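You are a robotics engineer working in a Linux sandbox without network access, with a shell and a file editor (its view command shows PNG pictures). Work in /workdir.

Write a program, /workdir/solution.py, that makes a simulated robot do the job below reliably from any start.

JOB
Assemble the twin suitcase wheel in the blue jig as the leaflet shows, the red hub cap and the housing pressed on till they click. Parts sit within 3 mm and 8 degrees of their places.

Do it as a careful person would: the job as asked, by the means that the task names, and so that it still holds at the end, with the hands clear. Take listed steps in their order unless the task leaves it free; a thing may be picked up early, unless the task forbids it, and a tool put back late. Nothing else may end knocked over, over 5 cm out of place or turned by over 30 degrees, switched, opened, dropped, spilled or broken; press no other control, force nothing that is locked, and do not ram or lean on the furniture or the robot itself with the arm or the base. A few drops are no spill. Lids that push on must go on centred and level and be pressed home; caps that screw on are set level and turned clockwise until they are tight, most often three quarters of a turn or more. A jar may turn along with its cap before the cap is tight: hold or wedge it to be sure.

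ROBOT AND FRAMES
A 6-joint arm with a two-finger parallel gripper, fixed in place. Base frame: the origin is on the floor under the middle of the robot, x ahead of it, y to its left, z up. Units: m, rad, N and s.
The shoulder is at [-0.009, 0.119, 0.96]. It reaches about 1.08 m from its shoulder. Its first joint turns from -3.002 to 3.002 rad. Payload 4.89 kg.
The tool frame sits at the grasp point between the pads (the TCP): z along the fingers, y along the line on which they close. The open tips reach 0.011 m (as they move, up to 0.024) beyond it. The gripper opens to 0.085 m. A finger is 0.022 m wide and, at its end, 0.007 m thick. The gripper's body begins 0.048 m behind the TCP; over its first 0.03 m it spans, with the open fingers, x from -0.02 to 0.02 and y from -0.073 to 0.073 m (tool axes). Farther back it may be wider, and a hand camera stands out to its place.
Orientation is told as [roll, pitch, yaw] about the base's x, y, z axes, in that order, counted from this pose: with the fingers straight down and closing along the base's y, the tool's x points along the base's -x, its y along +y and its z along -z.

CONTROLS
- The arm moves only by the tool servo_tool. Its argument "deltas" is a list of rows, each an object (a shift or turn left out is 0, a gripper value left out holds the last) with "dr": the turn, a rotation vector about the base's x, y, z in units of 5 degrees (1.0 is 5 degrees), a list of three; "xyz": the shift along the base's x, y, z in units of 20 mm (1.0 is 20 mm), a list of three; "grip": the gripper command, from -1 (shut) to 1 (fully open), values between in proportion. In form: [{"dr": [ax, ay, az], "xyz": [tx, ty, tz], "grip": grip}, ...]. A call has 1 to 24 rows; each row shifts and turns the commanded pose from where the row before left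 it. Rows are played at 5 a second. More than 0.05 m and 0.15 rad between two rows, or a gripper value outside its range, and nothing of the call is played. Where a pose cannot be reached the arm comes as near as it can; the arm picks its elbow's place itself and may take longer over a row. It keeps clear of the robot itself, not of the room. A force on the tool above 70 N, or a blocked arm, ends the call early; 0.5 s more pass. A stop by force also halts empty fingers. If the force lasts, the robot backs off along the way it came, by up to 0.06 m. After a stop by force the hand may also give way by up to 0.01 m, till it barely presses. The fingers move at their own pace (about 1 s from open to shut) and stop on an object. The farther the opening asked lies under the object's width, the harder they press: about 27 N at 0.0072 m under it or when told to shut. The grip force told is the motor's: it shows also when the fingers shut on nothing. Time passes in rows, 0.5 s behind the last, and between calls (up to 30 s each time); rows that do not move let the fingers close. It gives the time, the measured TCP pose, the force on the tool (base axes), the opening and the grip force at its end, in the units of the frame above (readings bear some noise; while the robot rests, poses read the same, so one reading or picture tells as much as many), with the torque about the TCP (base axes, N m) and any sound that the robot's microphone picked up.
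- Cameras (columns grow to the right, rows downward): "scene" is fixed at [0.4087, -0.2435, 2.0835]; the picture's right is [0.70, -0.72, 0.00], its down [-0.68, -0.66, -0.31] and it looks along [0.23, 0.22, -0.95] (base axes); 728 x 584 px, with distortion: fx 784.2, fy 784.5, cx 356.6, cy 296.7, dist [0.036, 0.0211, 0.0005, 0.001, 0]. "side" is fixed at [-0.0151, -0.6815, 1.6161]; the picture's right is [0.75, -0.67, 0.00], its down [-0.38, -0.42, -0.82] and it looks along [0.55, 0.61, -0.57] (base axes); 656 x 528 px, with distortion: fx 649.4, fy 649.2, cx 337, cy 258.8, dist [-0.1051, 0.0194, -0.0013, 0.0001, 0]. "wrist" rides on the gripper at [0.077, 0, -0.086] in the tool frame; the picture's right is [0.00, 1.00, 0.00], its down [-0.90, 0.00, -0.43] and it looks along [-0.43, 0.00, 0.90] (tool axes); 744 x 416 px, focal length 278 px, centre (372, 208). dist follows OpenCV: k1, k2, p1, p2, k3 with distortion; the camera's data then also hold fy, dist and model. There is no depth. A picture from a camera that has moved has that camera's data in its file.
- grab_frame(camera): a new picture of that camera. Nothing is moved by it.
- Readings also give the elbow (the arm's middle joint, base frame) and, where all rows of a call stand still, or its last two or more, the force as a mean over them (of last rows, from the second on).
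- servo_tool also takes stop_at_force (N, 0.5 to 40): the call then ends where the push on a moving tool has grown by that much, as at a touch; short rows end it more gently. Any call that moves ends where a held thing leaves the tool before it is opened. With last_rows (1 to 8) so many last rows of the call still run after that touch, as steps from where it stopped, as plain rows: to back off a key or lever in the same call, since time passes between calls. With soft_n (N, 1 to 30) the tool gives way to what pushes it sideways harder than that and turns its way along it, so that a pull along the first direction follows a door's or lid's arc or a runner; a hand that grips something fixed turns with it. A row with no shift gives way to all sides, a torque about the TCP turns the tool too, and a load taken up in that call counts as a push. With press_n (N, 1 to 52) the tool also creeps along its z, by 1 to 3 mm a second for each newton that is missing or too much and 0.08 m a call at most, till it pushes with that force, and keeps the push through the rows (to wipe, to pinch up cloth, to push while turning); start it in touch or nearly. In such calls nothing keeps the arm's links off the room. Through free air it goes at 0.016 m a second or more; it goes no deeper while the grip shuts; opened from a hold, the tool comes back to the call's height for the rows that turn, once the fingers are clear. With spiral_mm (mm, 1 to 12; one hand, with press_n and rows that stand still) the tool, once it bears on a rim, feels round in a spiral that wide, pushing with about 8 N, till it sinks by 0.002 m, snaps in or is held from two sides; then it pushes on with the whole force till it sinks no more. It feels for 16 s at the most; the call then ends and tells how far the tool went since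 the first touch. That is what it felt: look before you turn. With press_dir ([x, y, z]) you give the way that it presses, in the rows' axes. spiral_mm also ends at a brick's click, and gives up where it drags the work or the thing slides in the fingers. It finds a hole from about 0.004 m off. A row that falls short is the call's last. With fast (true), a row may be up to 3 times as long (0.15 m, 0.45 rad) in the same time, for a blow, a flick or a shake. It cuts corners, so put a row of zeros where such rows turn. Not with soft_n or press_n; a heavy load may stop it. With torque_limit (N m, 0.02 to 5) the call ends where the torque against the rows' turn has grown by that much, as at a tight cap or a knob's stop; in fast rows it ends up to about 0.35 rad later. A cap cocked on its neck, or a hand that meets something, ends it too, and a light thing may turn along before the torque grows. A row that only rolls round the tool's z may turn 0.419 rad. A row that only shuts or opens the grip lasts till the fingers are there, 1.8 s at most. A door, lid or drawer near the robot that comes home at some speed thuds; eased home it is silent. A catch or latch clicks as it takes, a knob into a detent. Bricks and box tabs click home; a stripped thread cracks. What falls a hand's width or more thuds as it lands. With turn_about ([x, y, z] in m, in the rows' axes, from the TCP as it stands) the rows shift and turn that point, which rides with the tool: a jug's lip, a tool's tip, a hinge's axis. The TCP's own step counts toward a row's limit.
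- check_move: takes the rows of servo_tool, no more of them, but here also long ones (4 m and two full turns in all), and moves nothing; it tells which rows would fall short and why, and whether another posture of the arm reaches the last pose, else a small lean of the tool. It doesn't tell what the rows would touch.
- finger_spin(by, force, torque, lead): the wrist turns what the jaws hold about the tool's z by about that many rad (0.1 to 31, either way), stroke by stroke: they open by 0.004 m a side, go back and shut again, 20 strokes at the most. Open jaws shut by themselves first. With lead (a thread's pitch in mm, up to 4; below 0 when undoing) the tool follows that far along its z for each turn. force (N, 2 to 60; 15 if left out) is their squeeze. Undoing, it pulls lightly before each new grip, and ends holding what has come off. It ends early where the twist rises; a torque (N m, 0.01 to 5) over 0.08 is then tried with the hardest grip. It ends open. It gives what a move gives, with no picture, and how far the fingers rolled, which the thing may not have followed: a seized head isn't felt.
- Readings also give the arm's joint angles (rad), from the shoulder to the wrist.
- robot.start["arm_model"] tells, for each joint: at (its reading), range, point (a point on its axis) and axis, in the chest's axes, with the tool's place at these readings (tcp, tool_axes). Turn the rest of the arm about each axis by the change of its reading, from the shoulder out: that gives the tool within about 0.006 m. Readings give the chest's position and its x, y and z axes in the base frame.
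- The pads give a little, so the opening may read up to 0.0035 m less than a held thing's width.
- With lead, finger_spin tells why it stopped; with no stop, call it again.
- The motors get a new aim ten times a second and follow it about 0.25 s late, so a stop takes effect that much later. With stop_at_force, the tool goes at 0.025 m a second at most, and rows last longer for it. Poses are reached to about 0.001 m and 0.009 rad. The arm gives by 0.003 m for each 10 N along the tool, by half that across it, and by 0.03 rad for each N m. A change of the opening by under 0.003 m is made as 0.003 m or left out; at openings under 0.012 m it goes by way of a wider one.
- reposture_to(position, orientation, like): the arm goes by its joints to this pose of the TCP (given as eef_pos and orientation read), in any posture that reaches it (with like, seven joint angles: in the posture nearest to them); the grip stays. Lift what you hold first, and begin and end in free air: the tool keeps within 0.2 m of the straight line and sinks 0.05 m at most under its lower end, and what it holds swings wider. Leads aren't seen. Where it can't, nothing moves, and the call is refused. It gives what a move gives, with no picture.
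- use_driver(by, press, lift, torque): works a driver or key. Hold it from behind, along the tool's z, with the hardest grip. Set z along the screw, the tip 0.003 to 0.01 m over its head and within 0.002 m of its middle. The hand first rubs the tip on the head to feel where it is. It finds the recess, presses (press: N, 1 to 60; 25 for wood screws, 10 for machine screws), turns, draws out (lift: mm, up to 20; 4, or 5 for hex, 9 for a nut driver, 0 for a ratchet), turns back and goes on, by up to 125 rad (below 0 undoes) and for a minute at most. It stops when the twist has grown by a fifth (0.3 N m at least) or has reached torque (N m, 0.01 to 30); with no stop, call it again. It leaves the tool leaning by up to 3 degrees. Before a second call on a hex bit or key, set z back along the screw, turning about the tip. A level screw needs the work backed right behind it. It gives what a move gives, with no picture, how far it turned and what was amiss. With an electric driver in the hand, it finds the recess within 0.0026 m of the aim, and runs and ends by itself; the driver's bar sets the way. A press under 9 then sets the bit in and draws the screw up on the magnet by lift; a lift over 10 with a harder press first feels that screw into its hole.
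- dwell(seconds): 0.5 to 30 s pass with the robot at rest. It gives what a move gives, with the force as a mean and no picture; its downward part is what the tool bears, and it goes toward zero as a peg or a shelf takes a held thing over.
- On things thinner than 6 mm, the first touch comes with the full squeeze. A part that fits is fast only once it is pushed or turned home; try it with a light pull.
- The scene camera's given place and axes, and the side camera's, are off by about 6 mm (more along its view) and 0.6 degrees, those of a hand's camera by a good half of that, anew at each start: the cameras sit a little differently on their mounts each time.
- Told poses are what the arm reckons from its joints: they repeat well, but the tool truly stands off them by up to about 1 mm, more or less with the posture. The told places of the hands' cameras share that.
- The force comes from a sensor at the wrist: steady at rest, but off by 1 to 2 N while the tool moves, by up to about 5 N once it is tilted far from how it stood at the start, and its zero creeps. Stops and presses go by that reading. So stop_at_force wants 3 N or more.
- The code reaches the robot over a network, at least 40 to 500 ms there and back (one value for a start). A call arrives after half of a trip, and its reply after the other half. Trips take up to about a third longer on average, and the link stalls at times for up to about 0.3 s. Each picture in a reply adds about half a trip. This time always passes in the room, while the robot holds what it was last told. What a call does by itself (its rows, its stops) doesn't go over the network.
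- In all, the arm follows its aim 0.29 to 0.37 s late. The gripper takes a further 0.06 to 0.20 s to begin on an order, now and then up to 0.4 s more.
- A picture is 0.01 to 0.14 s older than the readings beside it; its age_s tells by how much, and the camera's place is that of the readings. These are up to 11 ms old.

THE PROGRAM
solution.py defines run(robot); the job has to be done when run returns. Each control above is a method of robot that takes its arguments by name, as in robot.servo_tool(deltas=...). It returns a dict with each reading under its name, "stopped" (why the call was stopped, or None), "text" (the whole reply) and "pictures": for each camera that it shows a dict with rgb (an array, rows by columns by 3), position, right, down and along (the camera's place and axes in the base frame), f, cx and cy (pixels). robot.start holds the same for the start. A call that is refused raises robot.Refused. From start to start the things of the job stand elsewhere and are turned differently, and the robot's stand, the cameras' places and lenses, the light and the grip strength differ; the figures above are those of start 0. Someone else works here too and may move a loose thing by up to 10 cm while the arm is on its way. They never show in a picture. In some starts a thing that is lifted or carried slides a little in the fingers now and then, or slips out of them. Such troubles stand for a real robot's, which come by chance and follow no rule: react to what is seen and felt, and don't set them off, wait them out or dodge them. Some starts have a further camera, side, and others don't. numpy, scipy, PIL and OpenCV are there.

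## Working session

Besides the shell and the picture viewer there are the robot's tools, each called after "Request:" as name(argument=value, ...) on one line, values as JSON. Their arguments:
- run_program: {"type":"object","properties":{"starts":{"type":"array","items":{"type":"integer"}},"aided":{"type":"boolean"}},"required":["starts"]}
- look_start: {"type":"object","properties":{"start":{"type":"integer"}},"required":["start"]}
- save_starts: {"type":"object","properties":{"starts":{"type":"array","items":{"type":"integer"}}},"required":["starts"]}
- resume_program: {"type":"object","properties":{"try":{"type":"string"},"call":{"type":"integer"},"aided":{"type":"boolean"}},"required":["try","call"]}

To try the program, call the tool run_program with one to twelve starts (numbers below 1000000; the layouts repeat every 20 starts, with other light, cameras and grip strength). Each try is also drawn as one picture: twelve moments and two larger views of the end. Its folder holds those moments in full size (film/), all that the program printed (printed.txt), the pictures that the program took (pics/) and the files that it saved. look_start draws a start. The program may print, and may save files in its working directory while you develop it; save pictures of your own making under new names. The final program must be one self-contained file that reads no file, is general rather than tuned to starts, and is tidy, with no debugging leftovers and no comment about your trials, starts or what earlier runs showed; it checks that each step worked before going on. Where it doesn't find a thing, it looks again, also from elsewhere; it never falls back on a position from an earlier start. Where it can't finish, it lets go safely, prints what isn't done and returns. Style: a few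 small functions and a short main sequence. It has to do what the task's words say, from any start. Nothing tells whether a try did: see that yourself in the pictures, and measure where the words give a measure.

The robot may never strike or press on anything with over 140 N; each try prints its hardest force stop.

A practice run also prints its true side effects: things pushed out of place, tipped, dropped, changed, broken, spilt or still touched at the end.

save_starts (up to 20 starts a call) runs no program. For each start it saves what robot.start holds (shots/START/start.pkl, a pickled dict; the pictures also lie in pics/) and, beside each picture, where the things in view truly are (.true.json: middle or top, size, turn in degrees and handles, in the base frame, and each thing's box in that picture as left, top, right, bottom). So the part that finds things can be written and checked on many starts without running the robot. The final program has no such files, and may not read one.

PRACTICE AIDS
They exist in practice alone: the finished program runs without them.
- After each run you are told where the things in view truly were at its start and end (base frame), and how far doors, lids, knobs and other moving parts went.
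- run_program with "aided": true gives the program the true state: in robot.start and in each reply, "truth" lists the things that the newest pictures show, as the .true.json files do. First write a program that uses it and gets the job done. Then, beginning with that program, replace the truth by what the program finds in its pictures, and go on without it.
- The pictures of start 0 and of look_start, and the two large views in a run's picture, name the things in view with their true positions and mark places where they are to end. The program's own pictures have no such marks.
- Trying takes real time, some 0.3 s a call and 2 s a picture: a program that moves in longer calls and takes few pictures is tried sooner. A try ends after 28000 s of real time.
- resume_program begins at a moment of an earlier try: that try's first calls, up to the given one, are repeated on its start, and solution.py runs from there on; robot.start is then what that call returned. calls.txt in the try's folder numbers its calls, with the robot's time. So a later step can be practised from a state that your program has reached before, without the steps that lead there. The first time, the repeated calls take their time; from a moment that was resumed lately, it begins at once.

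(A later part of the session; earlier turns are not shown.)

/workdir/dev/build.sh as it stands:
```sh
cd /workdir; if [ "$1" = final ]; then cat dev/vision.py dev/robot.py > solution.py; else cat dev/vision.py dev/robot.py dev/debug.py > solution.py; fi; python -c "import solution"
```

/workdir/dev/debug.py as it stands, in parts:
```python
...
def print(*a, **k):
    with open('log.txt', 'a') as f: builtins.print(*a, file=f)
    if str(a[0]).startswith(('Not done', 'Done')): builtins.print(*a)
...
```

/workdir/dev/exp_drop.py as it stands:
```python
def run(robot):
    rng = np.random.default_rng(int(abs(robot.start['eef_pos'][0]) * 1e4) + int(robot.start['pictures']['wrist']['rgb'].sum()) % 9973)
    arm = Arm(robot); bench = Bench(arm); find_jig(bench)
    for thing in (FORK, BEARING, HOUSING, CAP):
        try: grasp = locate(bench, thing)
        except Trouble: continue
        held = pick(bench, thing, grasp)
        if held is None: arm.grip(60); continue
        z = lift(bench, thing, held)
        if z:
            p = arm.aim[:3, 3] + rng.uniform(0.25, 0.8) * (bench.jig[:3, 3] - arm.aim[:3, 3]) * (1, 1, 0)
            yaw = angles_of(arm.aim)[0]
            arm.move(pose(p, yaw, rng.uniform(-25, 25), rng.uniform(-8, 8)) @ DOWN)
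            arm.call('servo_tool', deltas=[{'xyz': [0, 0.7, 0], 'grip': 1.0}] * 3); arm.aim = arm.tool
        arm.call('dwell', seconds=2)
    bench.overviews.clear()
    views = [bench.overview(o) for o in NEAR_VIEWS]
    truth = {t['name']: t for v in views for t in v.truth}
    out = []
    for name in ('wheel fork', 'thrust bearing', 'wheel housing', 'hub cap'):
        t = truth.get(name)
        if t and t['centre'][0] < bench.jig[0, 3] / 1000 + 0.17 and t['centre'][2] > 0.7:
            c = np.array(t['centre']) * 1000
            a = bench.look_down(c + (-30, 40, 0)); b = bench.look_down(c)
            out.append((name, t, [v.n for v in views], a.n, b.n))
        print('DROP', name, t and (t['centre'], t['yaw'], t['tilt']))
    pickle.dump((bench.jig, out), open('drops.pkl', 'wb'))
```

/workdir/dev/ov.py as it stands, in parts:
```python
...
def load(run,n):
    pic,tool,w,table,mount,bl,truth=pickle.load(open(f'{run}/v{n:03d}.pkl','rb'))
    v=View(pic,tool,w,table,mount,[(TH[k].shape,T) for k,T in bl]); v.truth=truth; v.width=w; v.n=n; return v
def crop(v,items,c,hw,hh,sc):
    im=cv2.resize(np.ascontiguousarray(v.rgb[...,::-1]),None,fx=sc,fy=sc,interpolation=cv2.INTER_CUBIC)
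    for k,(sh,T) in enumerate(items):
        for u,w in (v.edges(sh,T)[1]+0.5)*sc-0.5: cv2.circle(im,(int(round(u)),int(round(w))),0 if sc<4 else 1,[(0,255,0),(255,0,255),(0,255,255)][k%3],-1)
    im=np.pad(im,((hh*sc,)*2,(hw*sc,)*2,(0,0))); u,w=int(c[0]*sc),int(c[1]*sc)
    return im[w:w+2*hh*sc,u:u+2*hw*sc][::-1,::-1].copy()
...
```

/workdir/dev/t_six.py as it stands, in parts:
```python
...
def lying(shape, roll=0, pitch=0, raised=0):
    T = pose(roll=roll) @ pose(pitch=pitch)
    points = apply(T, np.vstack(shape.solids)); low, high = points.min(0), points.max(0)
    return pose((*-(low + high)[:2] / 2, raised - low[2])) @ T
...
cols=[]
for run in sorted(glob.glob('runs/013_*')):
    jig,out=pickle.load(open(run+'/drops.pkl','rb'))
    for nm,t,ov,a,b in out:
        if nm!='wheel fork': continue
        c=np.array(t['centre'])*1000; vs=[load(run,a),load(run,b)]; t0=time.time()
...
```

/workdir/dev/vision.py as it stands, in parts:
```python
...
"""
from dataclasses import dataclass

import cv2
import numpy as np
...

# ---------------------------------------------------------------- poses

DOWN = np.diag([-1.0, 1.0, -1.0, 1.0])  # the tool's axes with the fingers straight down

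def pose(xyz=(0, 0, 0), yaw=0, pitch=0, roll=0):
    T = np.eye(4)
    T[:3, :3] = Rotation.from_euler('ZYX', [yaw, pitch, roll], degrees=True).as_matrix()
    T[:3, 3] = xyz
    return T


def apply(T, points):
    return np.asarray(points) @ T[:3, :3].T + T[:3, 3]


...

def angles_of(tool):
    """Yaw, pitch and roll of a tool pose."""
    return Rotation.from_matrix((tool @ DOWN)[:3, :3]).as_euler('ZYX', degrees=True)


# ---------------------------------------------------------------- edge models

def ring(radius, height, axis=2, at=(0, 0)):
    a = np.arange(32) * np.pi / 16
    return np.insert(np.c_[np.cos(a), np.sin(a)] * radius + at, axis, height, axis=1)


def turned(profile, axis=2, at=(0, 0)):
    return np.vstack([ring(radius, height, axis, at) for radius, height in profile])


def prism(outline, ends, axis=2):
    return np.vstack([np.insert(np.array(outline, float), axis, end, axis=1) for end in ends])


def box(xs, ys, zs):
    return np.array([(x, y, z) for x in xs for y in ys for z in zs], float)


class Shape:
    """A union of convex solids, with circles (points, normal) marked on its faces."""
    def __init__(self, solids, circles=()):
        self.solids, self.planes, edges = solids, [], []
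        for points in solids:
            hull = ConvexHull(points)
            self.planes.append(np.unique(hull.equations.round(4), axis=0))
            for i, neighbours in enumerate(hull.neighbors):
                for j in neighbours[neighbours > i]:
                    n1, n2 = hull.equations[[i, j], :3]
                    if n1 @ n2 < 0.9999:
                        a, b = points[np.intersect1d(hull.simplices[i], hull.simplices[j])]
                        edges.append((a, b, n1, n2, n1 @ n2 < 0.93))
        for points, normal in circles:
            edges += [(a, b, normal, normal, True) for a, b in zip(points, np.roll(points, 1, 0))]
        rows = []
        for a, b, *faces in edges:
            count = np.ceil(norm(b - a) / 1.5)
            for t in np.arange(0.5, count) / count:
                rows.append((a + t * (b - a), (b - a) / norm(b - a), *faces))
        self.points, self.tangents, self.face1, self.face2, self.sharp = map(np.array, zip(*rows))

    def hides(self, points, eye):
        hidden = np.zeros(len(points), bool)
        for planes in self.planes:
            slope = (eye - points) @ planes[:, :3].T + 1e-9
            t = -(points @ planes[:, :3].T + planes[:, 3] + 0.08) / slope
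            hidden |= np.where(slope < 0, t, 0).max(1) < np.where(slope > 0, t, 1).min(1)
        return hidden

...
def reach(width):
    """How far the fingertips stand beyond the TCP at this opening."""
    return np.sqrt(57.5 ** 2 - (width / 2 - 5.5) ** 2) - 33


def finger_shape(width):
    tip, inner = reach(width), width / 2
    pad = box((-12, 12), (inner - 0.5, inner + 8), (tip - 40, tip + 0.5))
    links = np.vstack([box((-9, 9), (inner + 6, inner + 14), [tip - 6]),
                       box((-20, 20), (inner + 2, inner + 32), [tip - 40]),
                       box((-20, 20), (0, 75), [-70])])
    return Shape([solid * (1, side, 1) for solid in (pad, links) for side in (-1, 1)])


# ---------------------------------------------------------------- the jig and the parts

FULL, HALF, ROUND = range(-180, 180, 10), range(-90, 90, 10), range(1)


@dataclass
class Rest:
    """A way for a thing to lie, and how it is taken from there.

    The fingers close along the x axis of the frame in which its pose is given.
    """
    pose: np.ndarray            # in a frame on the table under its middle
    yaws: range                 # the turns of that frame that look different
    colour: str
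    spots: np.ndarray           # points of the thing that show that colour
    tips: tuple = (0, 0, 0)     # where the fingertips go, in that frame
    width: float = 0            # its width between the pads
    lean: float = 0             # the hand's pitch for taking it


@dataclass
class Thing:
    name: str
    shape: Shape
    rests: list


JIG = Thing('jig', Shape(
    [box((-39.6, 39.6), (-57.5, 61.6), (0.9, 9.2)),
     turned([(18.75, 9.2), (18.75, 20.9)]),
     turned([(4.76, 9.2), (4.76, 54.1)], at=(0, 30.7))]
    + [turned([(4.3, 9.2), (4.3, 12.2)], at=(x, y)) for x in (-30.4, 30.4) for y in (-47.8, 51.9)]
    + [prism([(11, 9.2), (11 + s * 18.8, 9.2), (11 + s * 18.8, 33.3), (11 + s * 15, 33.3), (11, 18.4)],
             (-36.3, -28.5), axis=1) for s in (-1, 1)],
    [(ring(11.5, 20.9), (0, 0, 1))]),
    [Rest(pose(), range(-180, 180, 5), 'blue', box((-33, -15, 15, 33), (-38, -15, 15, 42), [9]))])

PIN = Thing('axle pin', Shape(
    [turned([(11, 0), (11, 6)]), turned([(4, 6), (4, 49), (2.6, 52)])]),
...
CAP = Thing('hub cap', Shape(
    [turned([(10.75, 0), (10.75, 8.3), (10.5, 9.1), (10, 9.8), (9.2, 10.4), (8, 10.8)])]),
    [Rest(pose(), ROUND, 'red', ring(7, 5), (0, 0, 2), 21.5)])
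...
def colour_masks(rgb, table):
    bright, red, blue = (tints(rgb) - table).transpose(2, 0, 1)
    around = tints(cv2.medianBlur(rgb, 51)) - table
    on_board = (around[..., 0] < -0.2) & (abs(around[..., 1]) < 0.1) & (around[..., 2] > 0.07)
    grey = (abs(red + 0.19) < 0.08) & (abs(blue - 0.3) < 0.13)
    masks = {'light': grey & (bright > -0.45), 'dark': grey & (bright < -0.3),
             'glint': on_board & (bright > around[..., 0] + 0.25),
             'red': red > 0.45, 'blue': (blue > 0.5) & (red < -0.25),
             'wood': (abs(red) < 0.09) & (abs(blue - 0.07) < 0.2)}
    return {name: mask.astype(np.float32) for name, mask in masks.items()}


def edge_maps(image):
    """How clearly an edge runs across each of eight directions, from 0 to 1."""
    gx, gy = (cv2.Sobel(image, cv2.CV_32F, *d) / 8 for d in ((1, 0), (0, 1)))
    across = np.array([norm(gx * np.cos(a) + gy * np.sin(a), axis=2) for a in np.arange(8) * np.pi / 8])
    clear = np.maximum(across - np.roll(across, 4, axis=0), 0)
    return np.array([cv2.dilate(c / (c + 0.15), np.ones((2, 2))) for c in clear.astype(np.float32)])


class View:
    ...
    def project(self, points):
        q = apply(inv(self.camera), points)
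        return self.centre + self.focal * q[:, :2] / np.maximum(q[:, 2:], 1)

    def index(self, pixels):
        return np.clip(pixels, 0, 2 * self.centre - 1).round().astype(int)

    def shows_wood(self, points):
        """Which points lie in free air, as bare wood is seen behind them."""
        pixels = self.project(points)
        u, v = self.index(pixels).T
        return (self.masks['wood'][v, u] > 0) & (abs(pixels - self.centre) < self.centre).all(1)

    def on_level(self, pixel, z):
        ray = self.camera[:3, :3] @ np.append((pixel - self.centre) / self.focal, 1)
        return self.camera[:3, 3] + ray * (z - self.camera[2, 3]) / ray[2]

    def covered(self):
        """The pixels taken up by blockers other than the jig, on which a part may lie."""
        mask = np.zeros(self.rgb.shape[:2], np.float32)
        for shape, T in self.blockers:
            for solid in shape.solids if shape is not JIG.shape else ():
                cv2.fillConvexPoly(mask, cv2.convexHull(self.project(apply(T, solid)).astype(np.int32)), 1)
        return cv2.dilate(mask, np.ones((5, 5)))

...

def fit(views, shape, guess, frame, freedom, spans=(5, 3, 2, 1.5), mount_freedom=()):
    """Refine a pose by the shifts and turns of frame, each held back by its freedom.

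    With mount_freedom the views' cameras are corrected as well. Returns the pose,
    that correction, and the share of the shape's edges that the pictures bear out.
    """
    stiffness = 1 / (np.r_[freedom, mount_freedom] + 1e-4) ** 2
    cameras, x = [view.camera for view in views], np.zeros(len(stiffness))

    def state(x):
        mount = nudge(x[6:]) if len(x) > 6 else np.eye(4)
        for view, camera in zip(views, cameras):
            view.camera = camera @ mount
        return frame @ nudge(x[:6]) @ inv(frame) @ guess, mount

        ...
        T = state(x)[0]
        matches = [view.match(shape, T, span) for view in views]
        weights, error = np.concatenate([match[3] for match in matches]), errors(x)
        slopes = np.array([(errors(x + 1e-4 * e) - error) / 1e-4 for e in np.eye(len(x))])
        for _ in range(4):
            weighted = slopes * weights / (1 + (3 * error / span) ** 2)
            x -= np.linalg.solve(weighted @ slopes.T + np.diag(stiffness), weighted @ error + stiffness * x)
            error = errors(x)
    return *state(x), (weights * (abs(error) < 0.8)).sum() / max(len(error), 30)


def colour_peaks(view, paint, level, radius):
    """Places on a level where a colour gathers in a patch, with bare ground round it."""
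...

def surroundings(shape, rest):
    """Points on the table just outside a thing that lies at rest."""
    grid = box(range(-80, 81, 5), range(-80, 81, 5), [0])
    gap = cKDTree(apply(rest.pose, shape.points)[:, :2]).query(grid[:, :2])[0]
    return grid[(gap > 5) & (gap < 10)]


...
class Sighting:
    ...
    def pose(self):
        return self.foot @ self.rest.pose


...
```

```bash
cd /workdir && grep -n "seated.*hub cap" -B8 runs/011_start45/log.txt | cut -c1-200; python - <<'E'
import sys; sys.path.insert(0,'dev')
from ov import *
run='runs/011_start45'; fits=pickle.load(open(run+'/fits.pkl','rb')); jig=[T for w,n,k,T,q in fits if k=='jig'][-1]
n=[n for w,n,k,T,q in fits if w=='seated'][4]; v=load(run,n); S=jig@pose((0,0,61.5))
ims=[crop(v,it,v.project([S[:3,3]])[0],50,50,4) for it in ([],[(CAP.shape,S)])]
run='runs/013_start60'; jig,out=pickle.load(open(run+'/drops.pkl','rb'))
for nm,t,ov,a,b in out:
    if nm=='thrust bearing':
        for n in (a,b):
            v=load(run,n); ims.append(crop(v,[],v.project([np.array(t['centre'])*1000])[0],50,50,4))
cv2.imwrite('view/a.png',np.hstack(ims))
E
```

```text
154-  mv settle  t=282.9 p=[720.7 159.9 844.3] a=[-90.3   0.1   0.2] F=[0.6, -0.8, 0.1] w=0.0 
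155-  mv settle  t=284.0 p=[720.6 159.8 844.4] a=[-90.3   0.1   0.2] F=[0.3, -0.6, 0.3] w=0.0 
156-  mv settle  t=285.0 p=[719.9 159.4 843.2] a=[-90.3   0.1   0.2] F=[0.2, -0.5, 0.5] w=0.0 
157-  do press_home {'stop_at_force': 4} t=287.0 p=[720.1 159.4 837.3] a=[-89.8  -0.2  -0.1] F=[0.4, -0.1, 1.1] w=0.0 ["stopped in row 5: the force on the tool changed by as much as was asked; the com
158-  do press_home {'press_n': 15, 'press_dir': [np.float64(-0.0006641491609247248), np.float64(-0.00010768283777786458), np.float64(-0.9999997736551236)]} t=289.5 p=[721.3 159.5 836.6] a=[-89.8   0.
159-  do press_home {'press_n': 27, 'press_dir': [np.float64(-0.0006641491609247248), np.float64(-0.00010768283777786458), np.float64(-0.9999997736551236)]} t=291.9 p=[721.4 159.2 835.4] a=[-89.8   0.
160-  mv press_home  t=293.4 p=[719.6 159.5 836. ] a=[-90.2  -0.1  -0.1] F=[0.6, -0.3, 5.3] w=0.0 
161-  mv travel  t=297.0 p=[704.7 140.7 837.4] a=[ -0.3 -15.2  -0. ] F=[-0.3, 2.2, 9.5] w=0.0 
162:FIT seated v36 hub cap q=0.41 c=[720.3 159.8 811.2] ypr=[-0.1  0.1 -0. ] moved=[0.1 0.2 3. ][-0.  0.  0.] err=[14.3 13.8  3.2] true yaw/tilt=116.0/24
```

View /workdir/view/a.png

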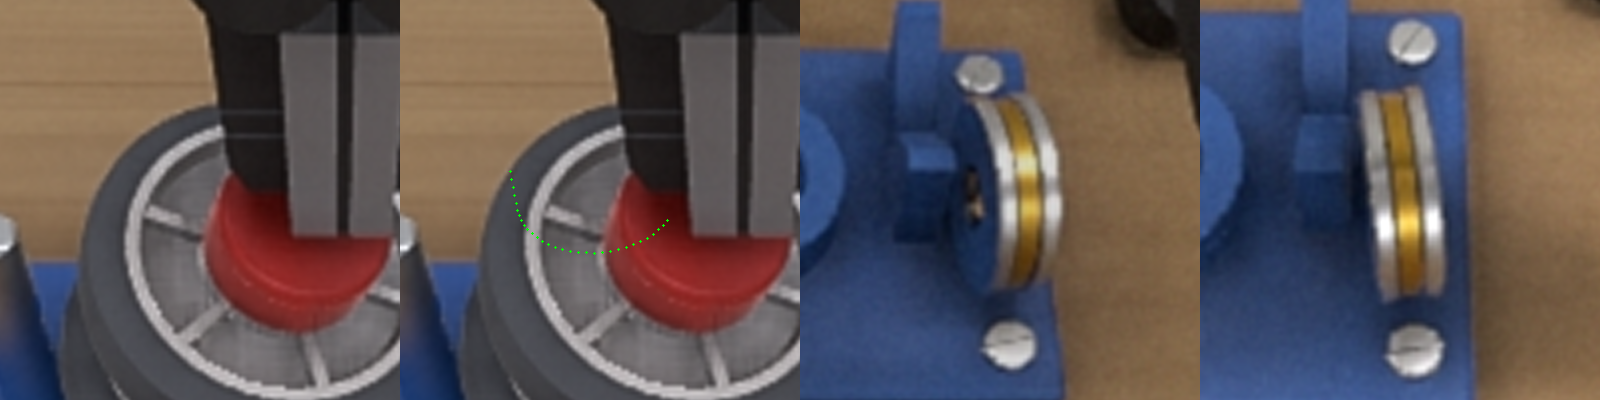

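```bash
cd /workdir && python - <<'E'
s=open('dev/vision.py').read()
def rep(a,b):
    global s
    assert s.count(a)==1,(s.count(a),a); s=s.replace(a,b)
def between(a,b,new):
    global s
    i=s.index(a); j=s.index(b,i) if b else len(s); s=s[:i]+new+s[j:]
rep("from dataclasses import dataclass\n","from dataclasses import dataclass\nfrom itertools import chain, product\n")
rep("""def pose(xyz=(0, 0, 0), yaw=0, pitch=0, roll=0):
    T = np.eye(4)
    T[:3, :3] = Rotation.from_euler('ZYX', [yaw, pitch, roll], degrees=True).as_matrix()
""","""def pose(xyz=(0, 0, 0), yaw=0, pitch=0, roll=0):
    T = np.eye(4)
    T[:3, :3] = Rotation.from_euler('ZXY', [yaw, roll, pitch], degrees=True).as_matrix()
""")
between("def angles_of(tool):","# ------","""def angles_of(tool):
    \"\"\"Yaw, pitch and roll of a tool pose; the pitch is its lean about the line on which it closes.\"\"\"
    R = tool @ DOWN
    return np.degrees([np.arctan2(-R[0, 1], R[1, 1]), np.arctan2(-R[2, 0], R[2, 2]),
                       np.arctan2(R[2, 1], np.hypot(R[0, 1], R[1, 1]))])


def lowest(T, points):
    return apply(T, points)[:, 2].min()


""")
rep("""        self.solids, self.planes, edges = solids, [], []
""","""        self.solids, self.corners, self.planes, edges = solids, np.vstack(solids), [], []
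""")
rep("""    def hides(self, points, eye):""","""    def meets(self, points, margin):
        return any((points @ planes[:, :3].T + planes[:, 3]).max(1).min() < margin for planes in self.planes)

    def hides(self, points, eye):""")
between("def finger_shape(width):","# ------","""def finger_shape(width):
    \"\"\"The fingers as they block the camera's view.\"\"\"
    tip, inner = reach(width), width / 2
    pad = box((-12, 12), (inner - 0.5, inner + 8), (tip - 40, tip + 0.5))
    links = np.vstack([box((-9, 9), (inner + 6, inner + 14), [tip - 6]),
                       box((-20, 20), (inner + 2, inner + 32), [tip - 40]),
                       box((-20, 20), (0, 75), [-70])])
    return Shape([solid * (1, side, 1) for solid in (pad, links) for side in (-1, 1)])


@cache
def hand_points(width):
    \"\"\"Points on the fingers, the palm, the camera and the wrist, in the tool's frame.\"\"\"
    tip, inner = reach(width), width / 2
    finger = np.vstack([box((-11, -4, 4, 11), (inner, inner + 7), (tip, tip - 8, tip - 18)),
                        box((-20, 20), [inner + 30], (tip - 40, -55))])
    return np.vstack([finger, finger * (1, -1, 1), box((-20, 0, 20), (-10, 10), [-48]),
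                      box((60, 80, 100), (-30, 0, 30), (-70, -100)),
                      turned([(42, -80), (42, -115), (45, -150), (55, -240)])[::4]])


""")
rep("from itertools import","from functools import cache\nfrom itertools import")
between("@dataclass\nclass Rest:","JIG = Thing(",'''@dataclass
class Rest:
    """A way for a thing to lie."""
    tilt: np.ndarray
    yaws: range                 # the turns about the vertical that look different
    colour: str
    spots: np.ndarray           # points of the thing that show that colour
    raised: float = 0           # the height of what it lies on
    slack: float = 0            # how far askew it may be let go to come to lie so
    regrips: int = 0            # how often it has to be laid down anew from there


@dataclass
class Grip:
    """A way to take a thing. The pads close along the y axis of its frame."""
    frame: np.ndarray
    width: float
    depth: float = 4            # how far the fingertips pass the frame's origin
    aside: float = 0


@dataclass
class Thing:
    name: str
    shape: Shape
    rests: list                 # the first is how it is laid out for the job
    grips: list = ()            # the first is the one for putting it on
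    turns: list = (np.eye(4),)  # those that leave it looking the same


SPINS = [pose(yaw=yaw) for yaw in range(0, 360, 15)]

''')
between("    [Rest(pose(), range(-180, 180, 5), 'blue'","# ------",'''    [Rest(pose(), range(-180, 180, 5), 'blue', box((-33, -15, 15, 33), (-38, -15, 15, 42), [9]), 0.9)])

PIN = Thing(
    'axle pin', Shape([turned([(11, 0), (11, 6)]), turned([(4, 6), (4, 49), (2.6, 52)])]),
    [Rest(pose(), ROUND, 'light', ring(7.5, 6), slack=15),
     Rest(pose(roll=-99.2), FULL, 'light',
          np.vstack([box((-5, 0, 5), [-8], [3]), box([0], [-3], range(10, 50, 4))]), slack=20, regrips=1)],
    [Grip(pose((0, 0, 36), -90), 8, 8)], SPINS)

WHEEL = Thing(
    'wheel', Shape([turned([(20, -6), (24.5, -5), (24.5, 5), (20, 6)])],
                   [(ring(r, s * h), (0, 0, s)) for r, h in ((20, 6.05), (9.5, 6.5), (4.25, 6.5)) for s in (-1, 1)]),
    [Rest(pose(), ROUND, 'light', ring(14, 3), 0.5, slack=35),
     Rest(pose(roll=30), FULL, 'light', ring(14, 3)),
     Rest(pose(roll=60), FULL, 'light', ring(14, 3)),
     Rest(pose(roll=90), HALF, 'dark', box(range(-12, 13, 4), [21], (-2, 2)))],
    [Grip(pose(yaw=-90), 49.5, 4.5)], SPINS)

CAP = Thing(
    'hub cap', Shape([turned([(10.75, 0), (10.75, 8.3), (10.5, 9.1), (10, 9.8), (9.2, 10.4), (8, 10.8)])],
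                     [(ring(4.2, 0), (0, 0, -1))]),
    [Rest(pose(), ROUND, 'red', ring(7, 5), slack=30),
     Rest(pose(roll=90), FULL, 'red', ring(7, 5), slack=8, regrips=1),
     Rest(pose(roll=180), ROUND, 'red', ring(7, 5), slack=30, regrips=2)],
    [Grip(pose((0, 0, 5), -90), 21.5, 3)], SPINS)

FORK_SPOTS = np.vstack([ring(8, 0), ring(9, 0, at=(8, -20)), ring(12, -33, 1, (11, 0))])
FORK = Thing(
    'fork', Shape([turned([(11, -5.5), (11, 5.5)]),
                   prism([(-9.9, -2), (9.9, -2), (25.2, -29.5), (-3.2, -29.5)], (-5.4, 5.4)),
                   turned([(16, -29.4), (16, -37)], 1, (11, 0)),
                   turned([(5, -37), (5, -60.3), (3.3, -64)], 1, (11, 0))],
                  [(ring(4.2, s * 5.5), (0, 0, s)) for s in (-1, 1)]),
    [Rest(pose(), FULL, 'dark', FORK_SPOTS, 12),
     Rest(pose(pitch=-20, roll=-5), FULL, 'dark', FORK_SPOTS, slack=40),
     Rest(pose(pitch=-90, roll=10), FULL, 'dark', FORK_SPOTS, slack=8, regrips=1),
     Rest(pose(pitch=-160, roll=-5), FULL, 'dark', FORK_SPOTS, slack=40, regrips=2)]
    + [Rest(pose(pitch=pitch, roll=roll), FULL, 'dark', FORK_SPOTS)
       for pitch, roll in ((-55, 5), (-125, 5), (35, -20), (90, -25), (145, -20))],
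    [Grip(pose((11, -33.2, 0), -90, roll=roll), 32, 4, -2.8) for roll in range(0, 360, 30)]
    + [Grip(pose((11, -33.2, z), yaw), 7.6) for z in (-12, 12) for yaw in (0, 180)])

BEARING = Thing(
    'thrust bearing', Shape([turned([(16.5, -5), (16.5, 5)], 1)],
                            [(ring(6.25, s * 5, 1), (0, s, 0)) for s in (-1, 1)]),
    [Rest(pose(), HALF, 'glint', box(range(-9, 10, 3), (-3, 3), [15]), 6),
     Rest(pose(), HALF, 'light', box(range(-9, 10, 3), (-3.7, 3.7), [15]), slack=4),
     Rest(pose(roll=-90), ROUND, 'light', ring(11, -5, 1), slack=30, regrips=1)],
    [Grip(pose(yaw=-90), 33, 5, -5)],
    [pose(yaw=yaw, pitch=pitch) for yaw in (0, 180) for pitch in range(0, 360, 15)])

HOUSING_SPOTS = box((-17, 0, 17), (-4, -15, -27), (-16, 16))
HOUSING = Thing(
    'housing', Shape([prism([(-19.1, 0), (19.1, 0), (22.8, -27), (-22.8, -27)], (-19.4, 19.4)),
                      box((-29, 29), (-31, -27), (-20, 20))],
                     [(ring(5.5, 0, 1), (0, 1, 0))]),
    [Rest(pose(), FULL, 'dark', HOUSING_SPOTS, slack=20),
     Rest(pose(roll=-90), HALF, 'dark', HOUSING_SPOTS, slack=20, regrips=1),
     Rest(pose(roll=90), HALF, 'dark', HOUSING_SPOTS, slack=20, regrips=1),
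     Rest(pose(pitch=90, roll=-20), FULL, 'dark', HOUSING_SPOTS, slack=10, regrips=1)],
    [Grip(pose((0, -14, 0), -90), 45, 8), Grip(pose((0, -29, 0), -90), 58, 8),
     Grip(pose((0, -14, 0), roll=90), 39)]
    + [Grip(pose((0, -15.5, 0), yaw), 31) for yaw in (0, 180)],
    [pose(), pose(pitch=180)])


''')
rep("""             'wood': (abs(red) < 0.09) & (abs(blue - 0.07) < 0.2)}""",
"""             'wood': (abs(red) < 0.09) & (abs(blue - 0.07) < 0.2),
             'table': (abs(red) < 0.06) & (abs(blue) < 0.1) & (bright > -0.3)}""")
between("    def shows_wood(self, points):","    def on_level",'''    def shows(self, colour, points):
        """At which of these points the picture has that colour."""
        pixels = self.project(points)
        u, v = self.index(pixels).T
        return (self.masks[colour][v, u] > 0) & (abs(pixels - self.centre) < self.centre).all(1)

''')
between("def fit(views","    stiffness =",'''@dataclass
class Fit:
    pose: np.ndarray
    mount: np.ndarray           # the correction of the cameras, if one was asked for
    quality: float              # the share of the shape's edges that the pictures bear out
    evidence: float             # how many are borne out, less a part of those that aren't


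def fit(views, shape, guess, frame, freedom, spans=(5, 3, 2, 1.5), mount_freedom=()):
    """Refine a pose by the shifts and turns of frame, each held back by its freedom."""
''')
rep("""    return *state(x), (weights * (abs(error) < 0.8)).sum() / max(len(error), 30)
""","""    support = weights * (abs(error) < 0.8)
    return Fit(*state(x), support.sum() / max(len(support), 30), (support - 0.4).sum())
""")
between("def surroundings(shape, rest):",None,'''def lying(shape, rest):
    """The pose of a thing at rest, in a frame on the table under its spots."""
    x, y, _ = apply(rest.tilt, rest.spots).mean(0)
    return pose((-x, -y, rest.raised - lowest(rest.tilt, shape.corners))) @ rest.tilt


def surroundings(shape, T):
    """Points on the table just outside a thing."""
    grid = box(range(-80, 81, 5), range(-80, 81, 5), [0])
    gap = cKDTree(apply(T, shape.points)[:, :2]).query(grid[:, :2])[0]
    return grid[(gap > 5) & (gap < 10)]


@dataclass
class Sighting:
    score: float
    rest: Rest
    pose: np.ndarray

    @property
    def place(self):
        return apply(self.pose, self.rest.spots).mean(0)


def best_first(found):
    return sorted(found, key=lambda sighting: -sighting.score)


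def sightings(view, shape, rests, table_z, near=None):
    """Likely poses of a thing in a view, judged by its edges, colour and surroundings."""
    free = 1 - view.covered()
    ground = np.max([view.masks['wood'], 0.7 * view.masks['blue'], 0.6 * (1 - free)], axis=0)
    edges, pad, found = edge_maps(view.image), 60, []
    for rest in rests:
        paint, at_rest = view.masks[rest.colour] * free, lying(shape, rest)
        maps = np.pad(np.concatenate([edges, [paint, ground]]), ((0, 0), (pad, pad), (pad, pad)))
        level = table_z + apply(at_rest, rest.spots)[:, 2].mean()
        around = surroundings(shape, at_rest)
        radius = norm(around, axis=1).max()
        for peak in colour_peaks(view, paint, level, radius):
            if near is not None and norm(peak[:2] - near[:2]) > 50:
                continue
            half = min(int(max(8, 0.45 * radius) * view.focal / norm(peak - view.camera[:3, 3])), pad)
            windows = sliding_window_view(maps, (2 * half + 1,) * 2, axis=(1, 2))

            def mean_of(layer, pixels):
                u, v = (view.index(pixels) + pad - half).T
                return windows[layer, v, u].mean(0)

            tries = []
            for yaw in rest.yaws:
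                foot = pose((*peak[:2], table_z), yaw)
                T = foot @ at_rest
                colour = mean_of(8, view.project(apply(T, rest.spots)))
                if colour.max() < 0.4:
                    continue
                _, pixels, normals = view.edges(shape, T, most=120)
                if len(pixels) < 25:
                    continue
                halo = apply(foot, around)
                halo = halo[~shape.hides(apply(inv(T), halo), apply(inv(T), view.camera[:3, 3]))]
                bare = np.minimum(1, mean_of(9, view.project(halo)) / 0.85)
                layers = np.round(np.arctan2(normals[:, 1], normals[:, 0]) * 8 / np.pi).astype(int) % 8
                score = mean_of(layers, pixels) * np.sqrt(colour) * bare
                shift = np.array(np.unravel_index(score.argmax(), score.shape))[::-1] - half
                moved = view.on_level(view.project([peak])[0] + shift, level) - peak
                tries.append(Sighting(score.max(), rest, pose(moved) @ T))
            found += best_first(tries)[:1]
    return best_first(found)


def fits_near(views, thing, table_z, near):
    """Fits of a thing to close views: as it is laid out, and in any pose and at any height."""
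    for view in views:
        for seen in sightings(view, thing.shape, thing.rests[:1], table_z, near)[:1]:
            freedom = (10, 10, 0.5, 0, 0, 0 if seen.rest.yaws == ROUND else 10)
            yield seen.rest, 1.15, fit(views, thing.shape, seen.pose, pose(seen.place), freedom, (8, 5, 3, 2, 1.5))
        for seen, raised in product(sightings(view, thing.shape, thing.rests, table_z, near)[:4], (0, 12, 30)):
            place = view.on_level(view.project([seen.place])[0], seen.place[2] + raised)
            yield seen.rest, 1, fit(views, thing.shape, pose(place - seen.place) @ seen.pose, pose(place),
                                    (10, 10, 10, 15, 15, 15), (10, 8, 6, 5, 4, 3, 3, 2, 2, 1.5))


def measure(views, thing, table_z, near):
    """The pose of a thing that close views bear out best, or None if it isn't there."""
    best, most = None, 0
    for rest, trust, found in fits_near(views, thing, table_z, near):
        colour = np.mean([view.shows(rest.colour, apply(found.pose, rest.spots)) for view in views])
        evidence = trust * found.evidence * np.sqrt(colour)
        if evidence > most and found.quality > 0.5 and lowest(found.pose, thing.shape.corners) > table_z - 4:
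            best, most = found.pose, evidence
    return best
''')
open('dev/vision.py','w').write(s)
E
cat > dev/t_meas.py <<'E'
"""measure() on the close views of the drop experiment"""
import sys,time; sys.path.insert(0,'dev')
from ov import *
np.set_printoptions(precision=1,suppress=True,linewidth=200)
TN={'wheel fork':FORK,'thrust bearing':BEARING,'wheel housing':HOUSING,'hub cap':CAP}
C={'hub cap': (0, 0, 5.5), 'fork': (8, -26.5, 0), 'housing': (0, -15.5, 0)}
rows={}
for run in sorted(glob.glob('runs/013_*')):
    jig,out=pickle.load(open(run+'/drops.pkl','rb'))
    for nm,t,ov,a,b in out:
        th=TN[nm]; c=np.array(t['centre'])*1000; vs=[load(run,a),load(run,b)]; t0=time.time()
        for v in vs: v.blockers=v.blockers[:2]
        res=[]
        for rest,trust,f in fits_near(vs,th,jig[2,3],c):
            col=np.mean([v.shows(rest.colour,apply(f.pose,rest.spots)) for v in vs])
            res.append((trust*f.evidence*col**.5,f.quality,col,trust,[r is rest for r in th.rests].index(True),f.pose))
        res.sort(key=lambda r:-r[0]); T=res[0][-1]; up=T[2,:3]
        other=[r for r in res if r[-1][2,:3]@up<0.9][:1]
        print(run[-2:],th.name,t['tilt'],f'{time.time()-t0:.1f}s','ev %.0f q %.2f col %.2f tr %.2f r%d'%res[0][:5],'up',up.round(2).tolist(),'low',(lowest(T,th.shape.corners)-jig[2,3]).round(1),'err',apply(T,C.get(th.name,(0,0,0)))-c,*['| ev %.0f q %.2f col %.2f tr %.2f r%d'%o[:5] for o in other])
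        rows.setdefault(nm,[]).append(crop(vs[0],[(th.shape,T)],vs[0].project([c])[0],55,55,2))
w=max(map(len,rows.values()))
cv2.imwrite('view/a.png',np.vstack([np.hstack(r+[0*r[0]]*(w-len(r))) for r in rows.values()]))
E
python dev/t_meas.py | sort -k2,2 -s
```

```text
60 fork 86 4.8s ev 166 q 0.65 col 0.89 tr 1.00 r6 up [0.34, -0.05, 0.94] low -2.0 err [-0.2 -0.6 -1.6] | ev 28 q 0.44 col 0.91 tr 1.00 r6
61 fork 69 4.6s ev 262 q 0.77 col 0.93 tr 1.00 r8 up [-0.72, -0.36, -0.59] low -0.8 err [-0.3  0.2 -0.3] | ev 143 q 0.59 col 0.96 tr 1.00 r7
62 fork 86 4.9s ev 186 q 0.66 col 0.94 tr 1.00 r5 up [0.37, -0.07, -0.93] low -1.7 err [-0.2  0.3 -1.2] | ev -8 q 0.39 col 0.97 tr 1.00 r8
63 fork 65 6.4s ev 272 q 0.74 col 0.96 tr 1.00 r1 up [0.35, -0.42, 0.84] low -0.6 err [ 0.4 -0.2 -0.6] | ev 120 q 0.55 col 0.92 tr 1.00 r6
65 fork 85 6.3s ev 171 q 0.65 col 0.92 tr 1.00 r1 up [0.26, -0.08, 0.96] low -0.0 err [-0.4  0.2  1.1] | ev -3 q 0.39 col 0.92 tr 1.00 r8
75 fork 100 5.4s ev 202 q 0.65 col 0.92 tr 1.00 r2 up [0.96, 0.17, -0.22] low -2.0 err [ 1.   1.3 -1.6] | ev 40 q 0.46 col 0.81 tr 1.00 r7
76 fork 90 4.6s ev 201 q 0.68 col 0.92 tr 1.00 r3 up [0.47, 0.0, -0.88] low 11.2 err [ 1.1 -0.6 -0.7] | ev 63 q 0.49 col 0.78 tr 1.00 r8
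60 housing 90 3.5s ev 268 q 0.75 col 0.86 tr 1.15 r0 up [0.0, 0.0, 1.0] low -0.0 err [-0.8 -0.3  0.6] | ev 11 q 0.42 col 0.78 tr 1.00 r3
61 housing 180 3.7s ev 245 q 0.75 col 0.75 tr 1.00 r2 up [0.0, 1.0, -0.01] low -0.7 err [-0.6 -0.1 -0.4] | ev 48 q 0.49 col 0.81 tr 1.00 r1
62 housing 71 5.9s ev 162 q 0.66 col 1.00 tr 1.00 r3 up [-0.94, -0.33, -0.0] low -0.9 err [-0.9  1.3  0.6] | ev -39 q 0.31 col 0.75 tr 1.00 r1
63 housing 90 5.5s ev 388 q 0.88 col 0.97 tr 1.15 r0 up [-0.0, 0.0, 1.0] low 0.1 err [ 0.5 -0.6  0.7] | ev 55 q 0.51 col 0.94 tr 1.00 r1
65 housing 0 4.0s ev 194 q 0.81 col 0.75 tr 1.00 r1 up [-0.0, -1.0, 0.0] low 1.1 err [-0.5 -0.1  1.9] | ev 48 q 0.48 col 0.94 tr 1.00 r3
75 housing 17 3.9s ev 183 q 0.73 col 0.97 tr 1.00 r1 up [-0.29, -0.96, 0.0] low 0.3 err [0.4 0.  0.1] | ev 181 q 0.73 col 0.97 tr 1.00 r1
76 housing 180 3.6s ev 233 q 0.71 col 0.78 tr 1.00 r2 up [-0.01, 1.0, -0.02] low -0.9 err [ 1.2 -0.4 -0.3] | ev 40 q 0.48 col 0.86 tr 1.00 r0
60 hub cap 180 1.7s ev 164 q 0.99 col 1.00 tr 1.00 r2 up [0.03, -0.01, -1.0] low -0.8 err [ 0.4 -0.6 -0.7] | ev 103 q 0.97 col 1.00 tr 1.15 r0
61 hub cap 180 1.8s ev 163 q 0.98 col 1.00 tr 1.00 r2 up [0.03, -0.02, -1.0] low -0.7 err [ 0.2  0.2 -0.6] | ev 95 q 0.93 col 1.00 tr 1.15 r0
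63 hub cap 0 2.3s ev 105 q 0.99 col 1.00 tr 1.15 r0 up [-0.0, -0.0, 1.0] low 0.1 err [ 0.  -0.4  0.2] | ev 99 q 0.75 col 1.00 tr 1.00 r2
65 hub cap 180 1.6s ev 162 q 0.99 col 1.00 tr 1.00 r2 up [0.04, -0.0, -1.0] low -0.8 err [-0.3  0.6  0. ] | ev 104 q 0.98 col 1.00 tr 1.15 r0
75 hub cap 0 1.7s ev 106 q 0.99 col 1.00 tr 1.15 r0 up [-0.0, 0.0, 1.0] low 0.1 err [ 0.4 -0.2 -0.1] | ev 103 q 0.77 col 1.00 tr 1.00 r2
76 hub cap 0 1.8s ev 108 q 1.00 col 1.00 tr 1.15 r0 up [-0.0, 0.0, 1.0] low -0.0 err [ 0.7 -0.1 -0. ] | ev 105 q 0.78 col 1.00 tr 1.00 r2
60 thrust bearing 90 1.4s ev 100 q 0.85 col 0.36 tr 1.00 r0 up [0.12, -0.03, 0.99] low 10.2 err [ 0.2 -0.6  0.3]
61 thrust bearing 90 1.4s ev 193 q 0.86 col 0.96 tr 1.15 r0 up [-0.0, -0.0, 1.0] low 4.9 err [ 0.7  0.1 -1.1] | ev 3 q 0.42 col 0.19 tr 1.00 r2
62 thrust bearing 90 1.9s ev 175 q 0.87 col 1.00 tr 1.00 r1 up [0.34, 0.02, 0.94] low 5.7 err [-0.8  0.6  0.1]
63 thrust bearing 180 2.2s ev 157 q 0.82 col 1.00 tr 1.00 r2 up [0.07, -1.0, -0.01] low -0.9 err [-0.3 -0.1  0.9] | ev 22 q 0.46 col 0.93 tr 1.00 r1
65 thrust bearing 0 1.8s ev 92 q 0.66 col 1.00 tr 1.00 r2 up [0.28, -0.96, -0.02] low -5.3 err [ 2.4 -0.3  0.3] | ev 51 q 0.55 col 0.86 tr 1.00 r1
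75 thrust bearing 180 1.2s ev 159 q 0.83 col 1.00 tr 1.00 r2 up [0.06, -1.0, -0.04] low -1.6 err [ 0.2 -0.2 -0. ] | ev 44 q 0.52 col 0.93 tr 1.00 r1
76 thrust bearing 90 1.9s ev 146 q 0.87 col 0.86 tr 1.15 r0 up [-0.0, 0.0, 1.0] low 6.1 err [ 0.9 -0.2  0.1]
```

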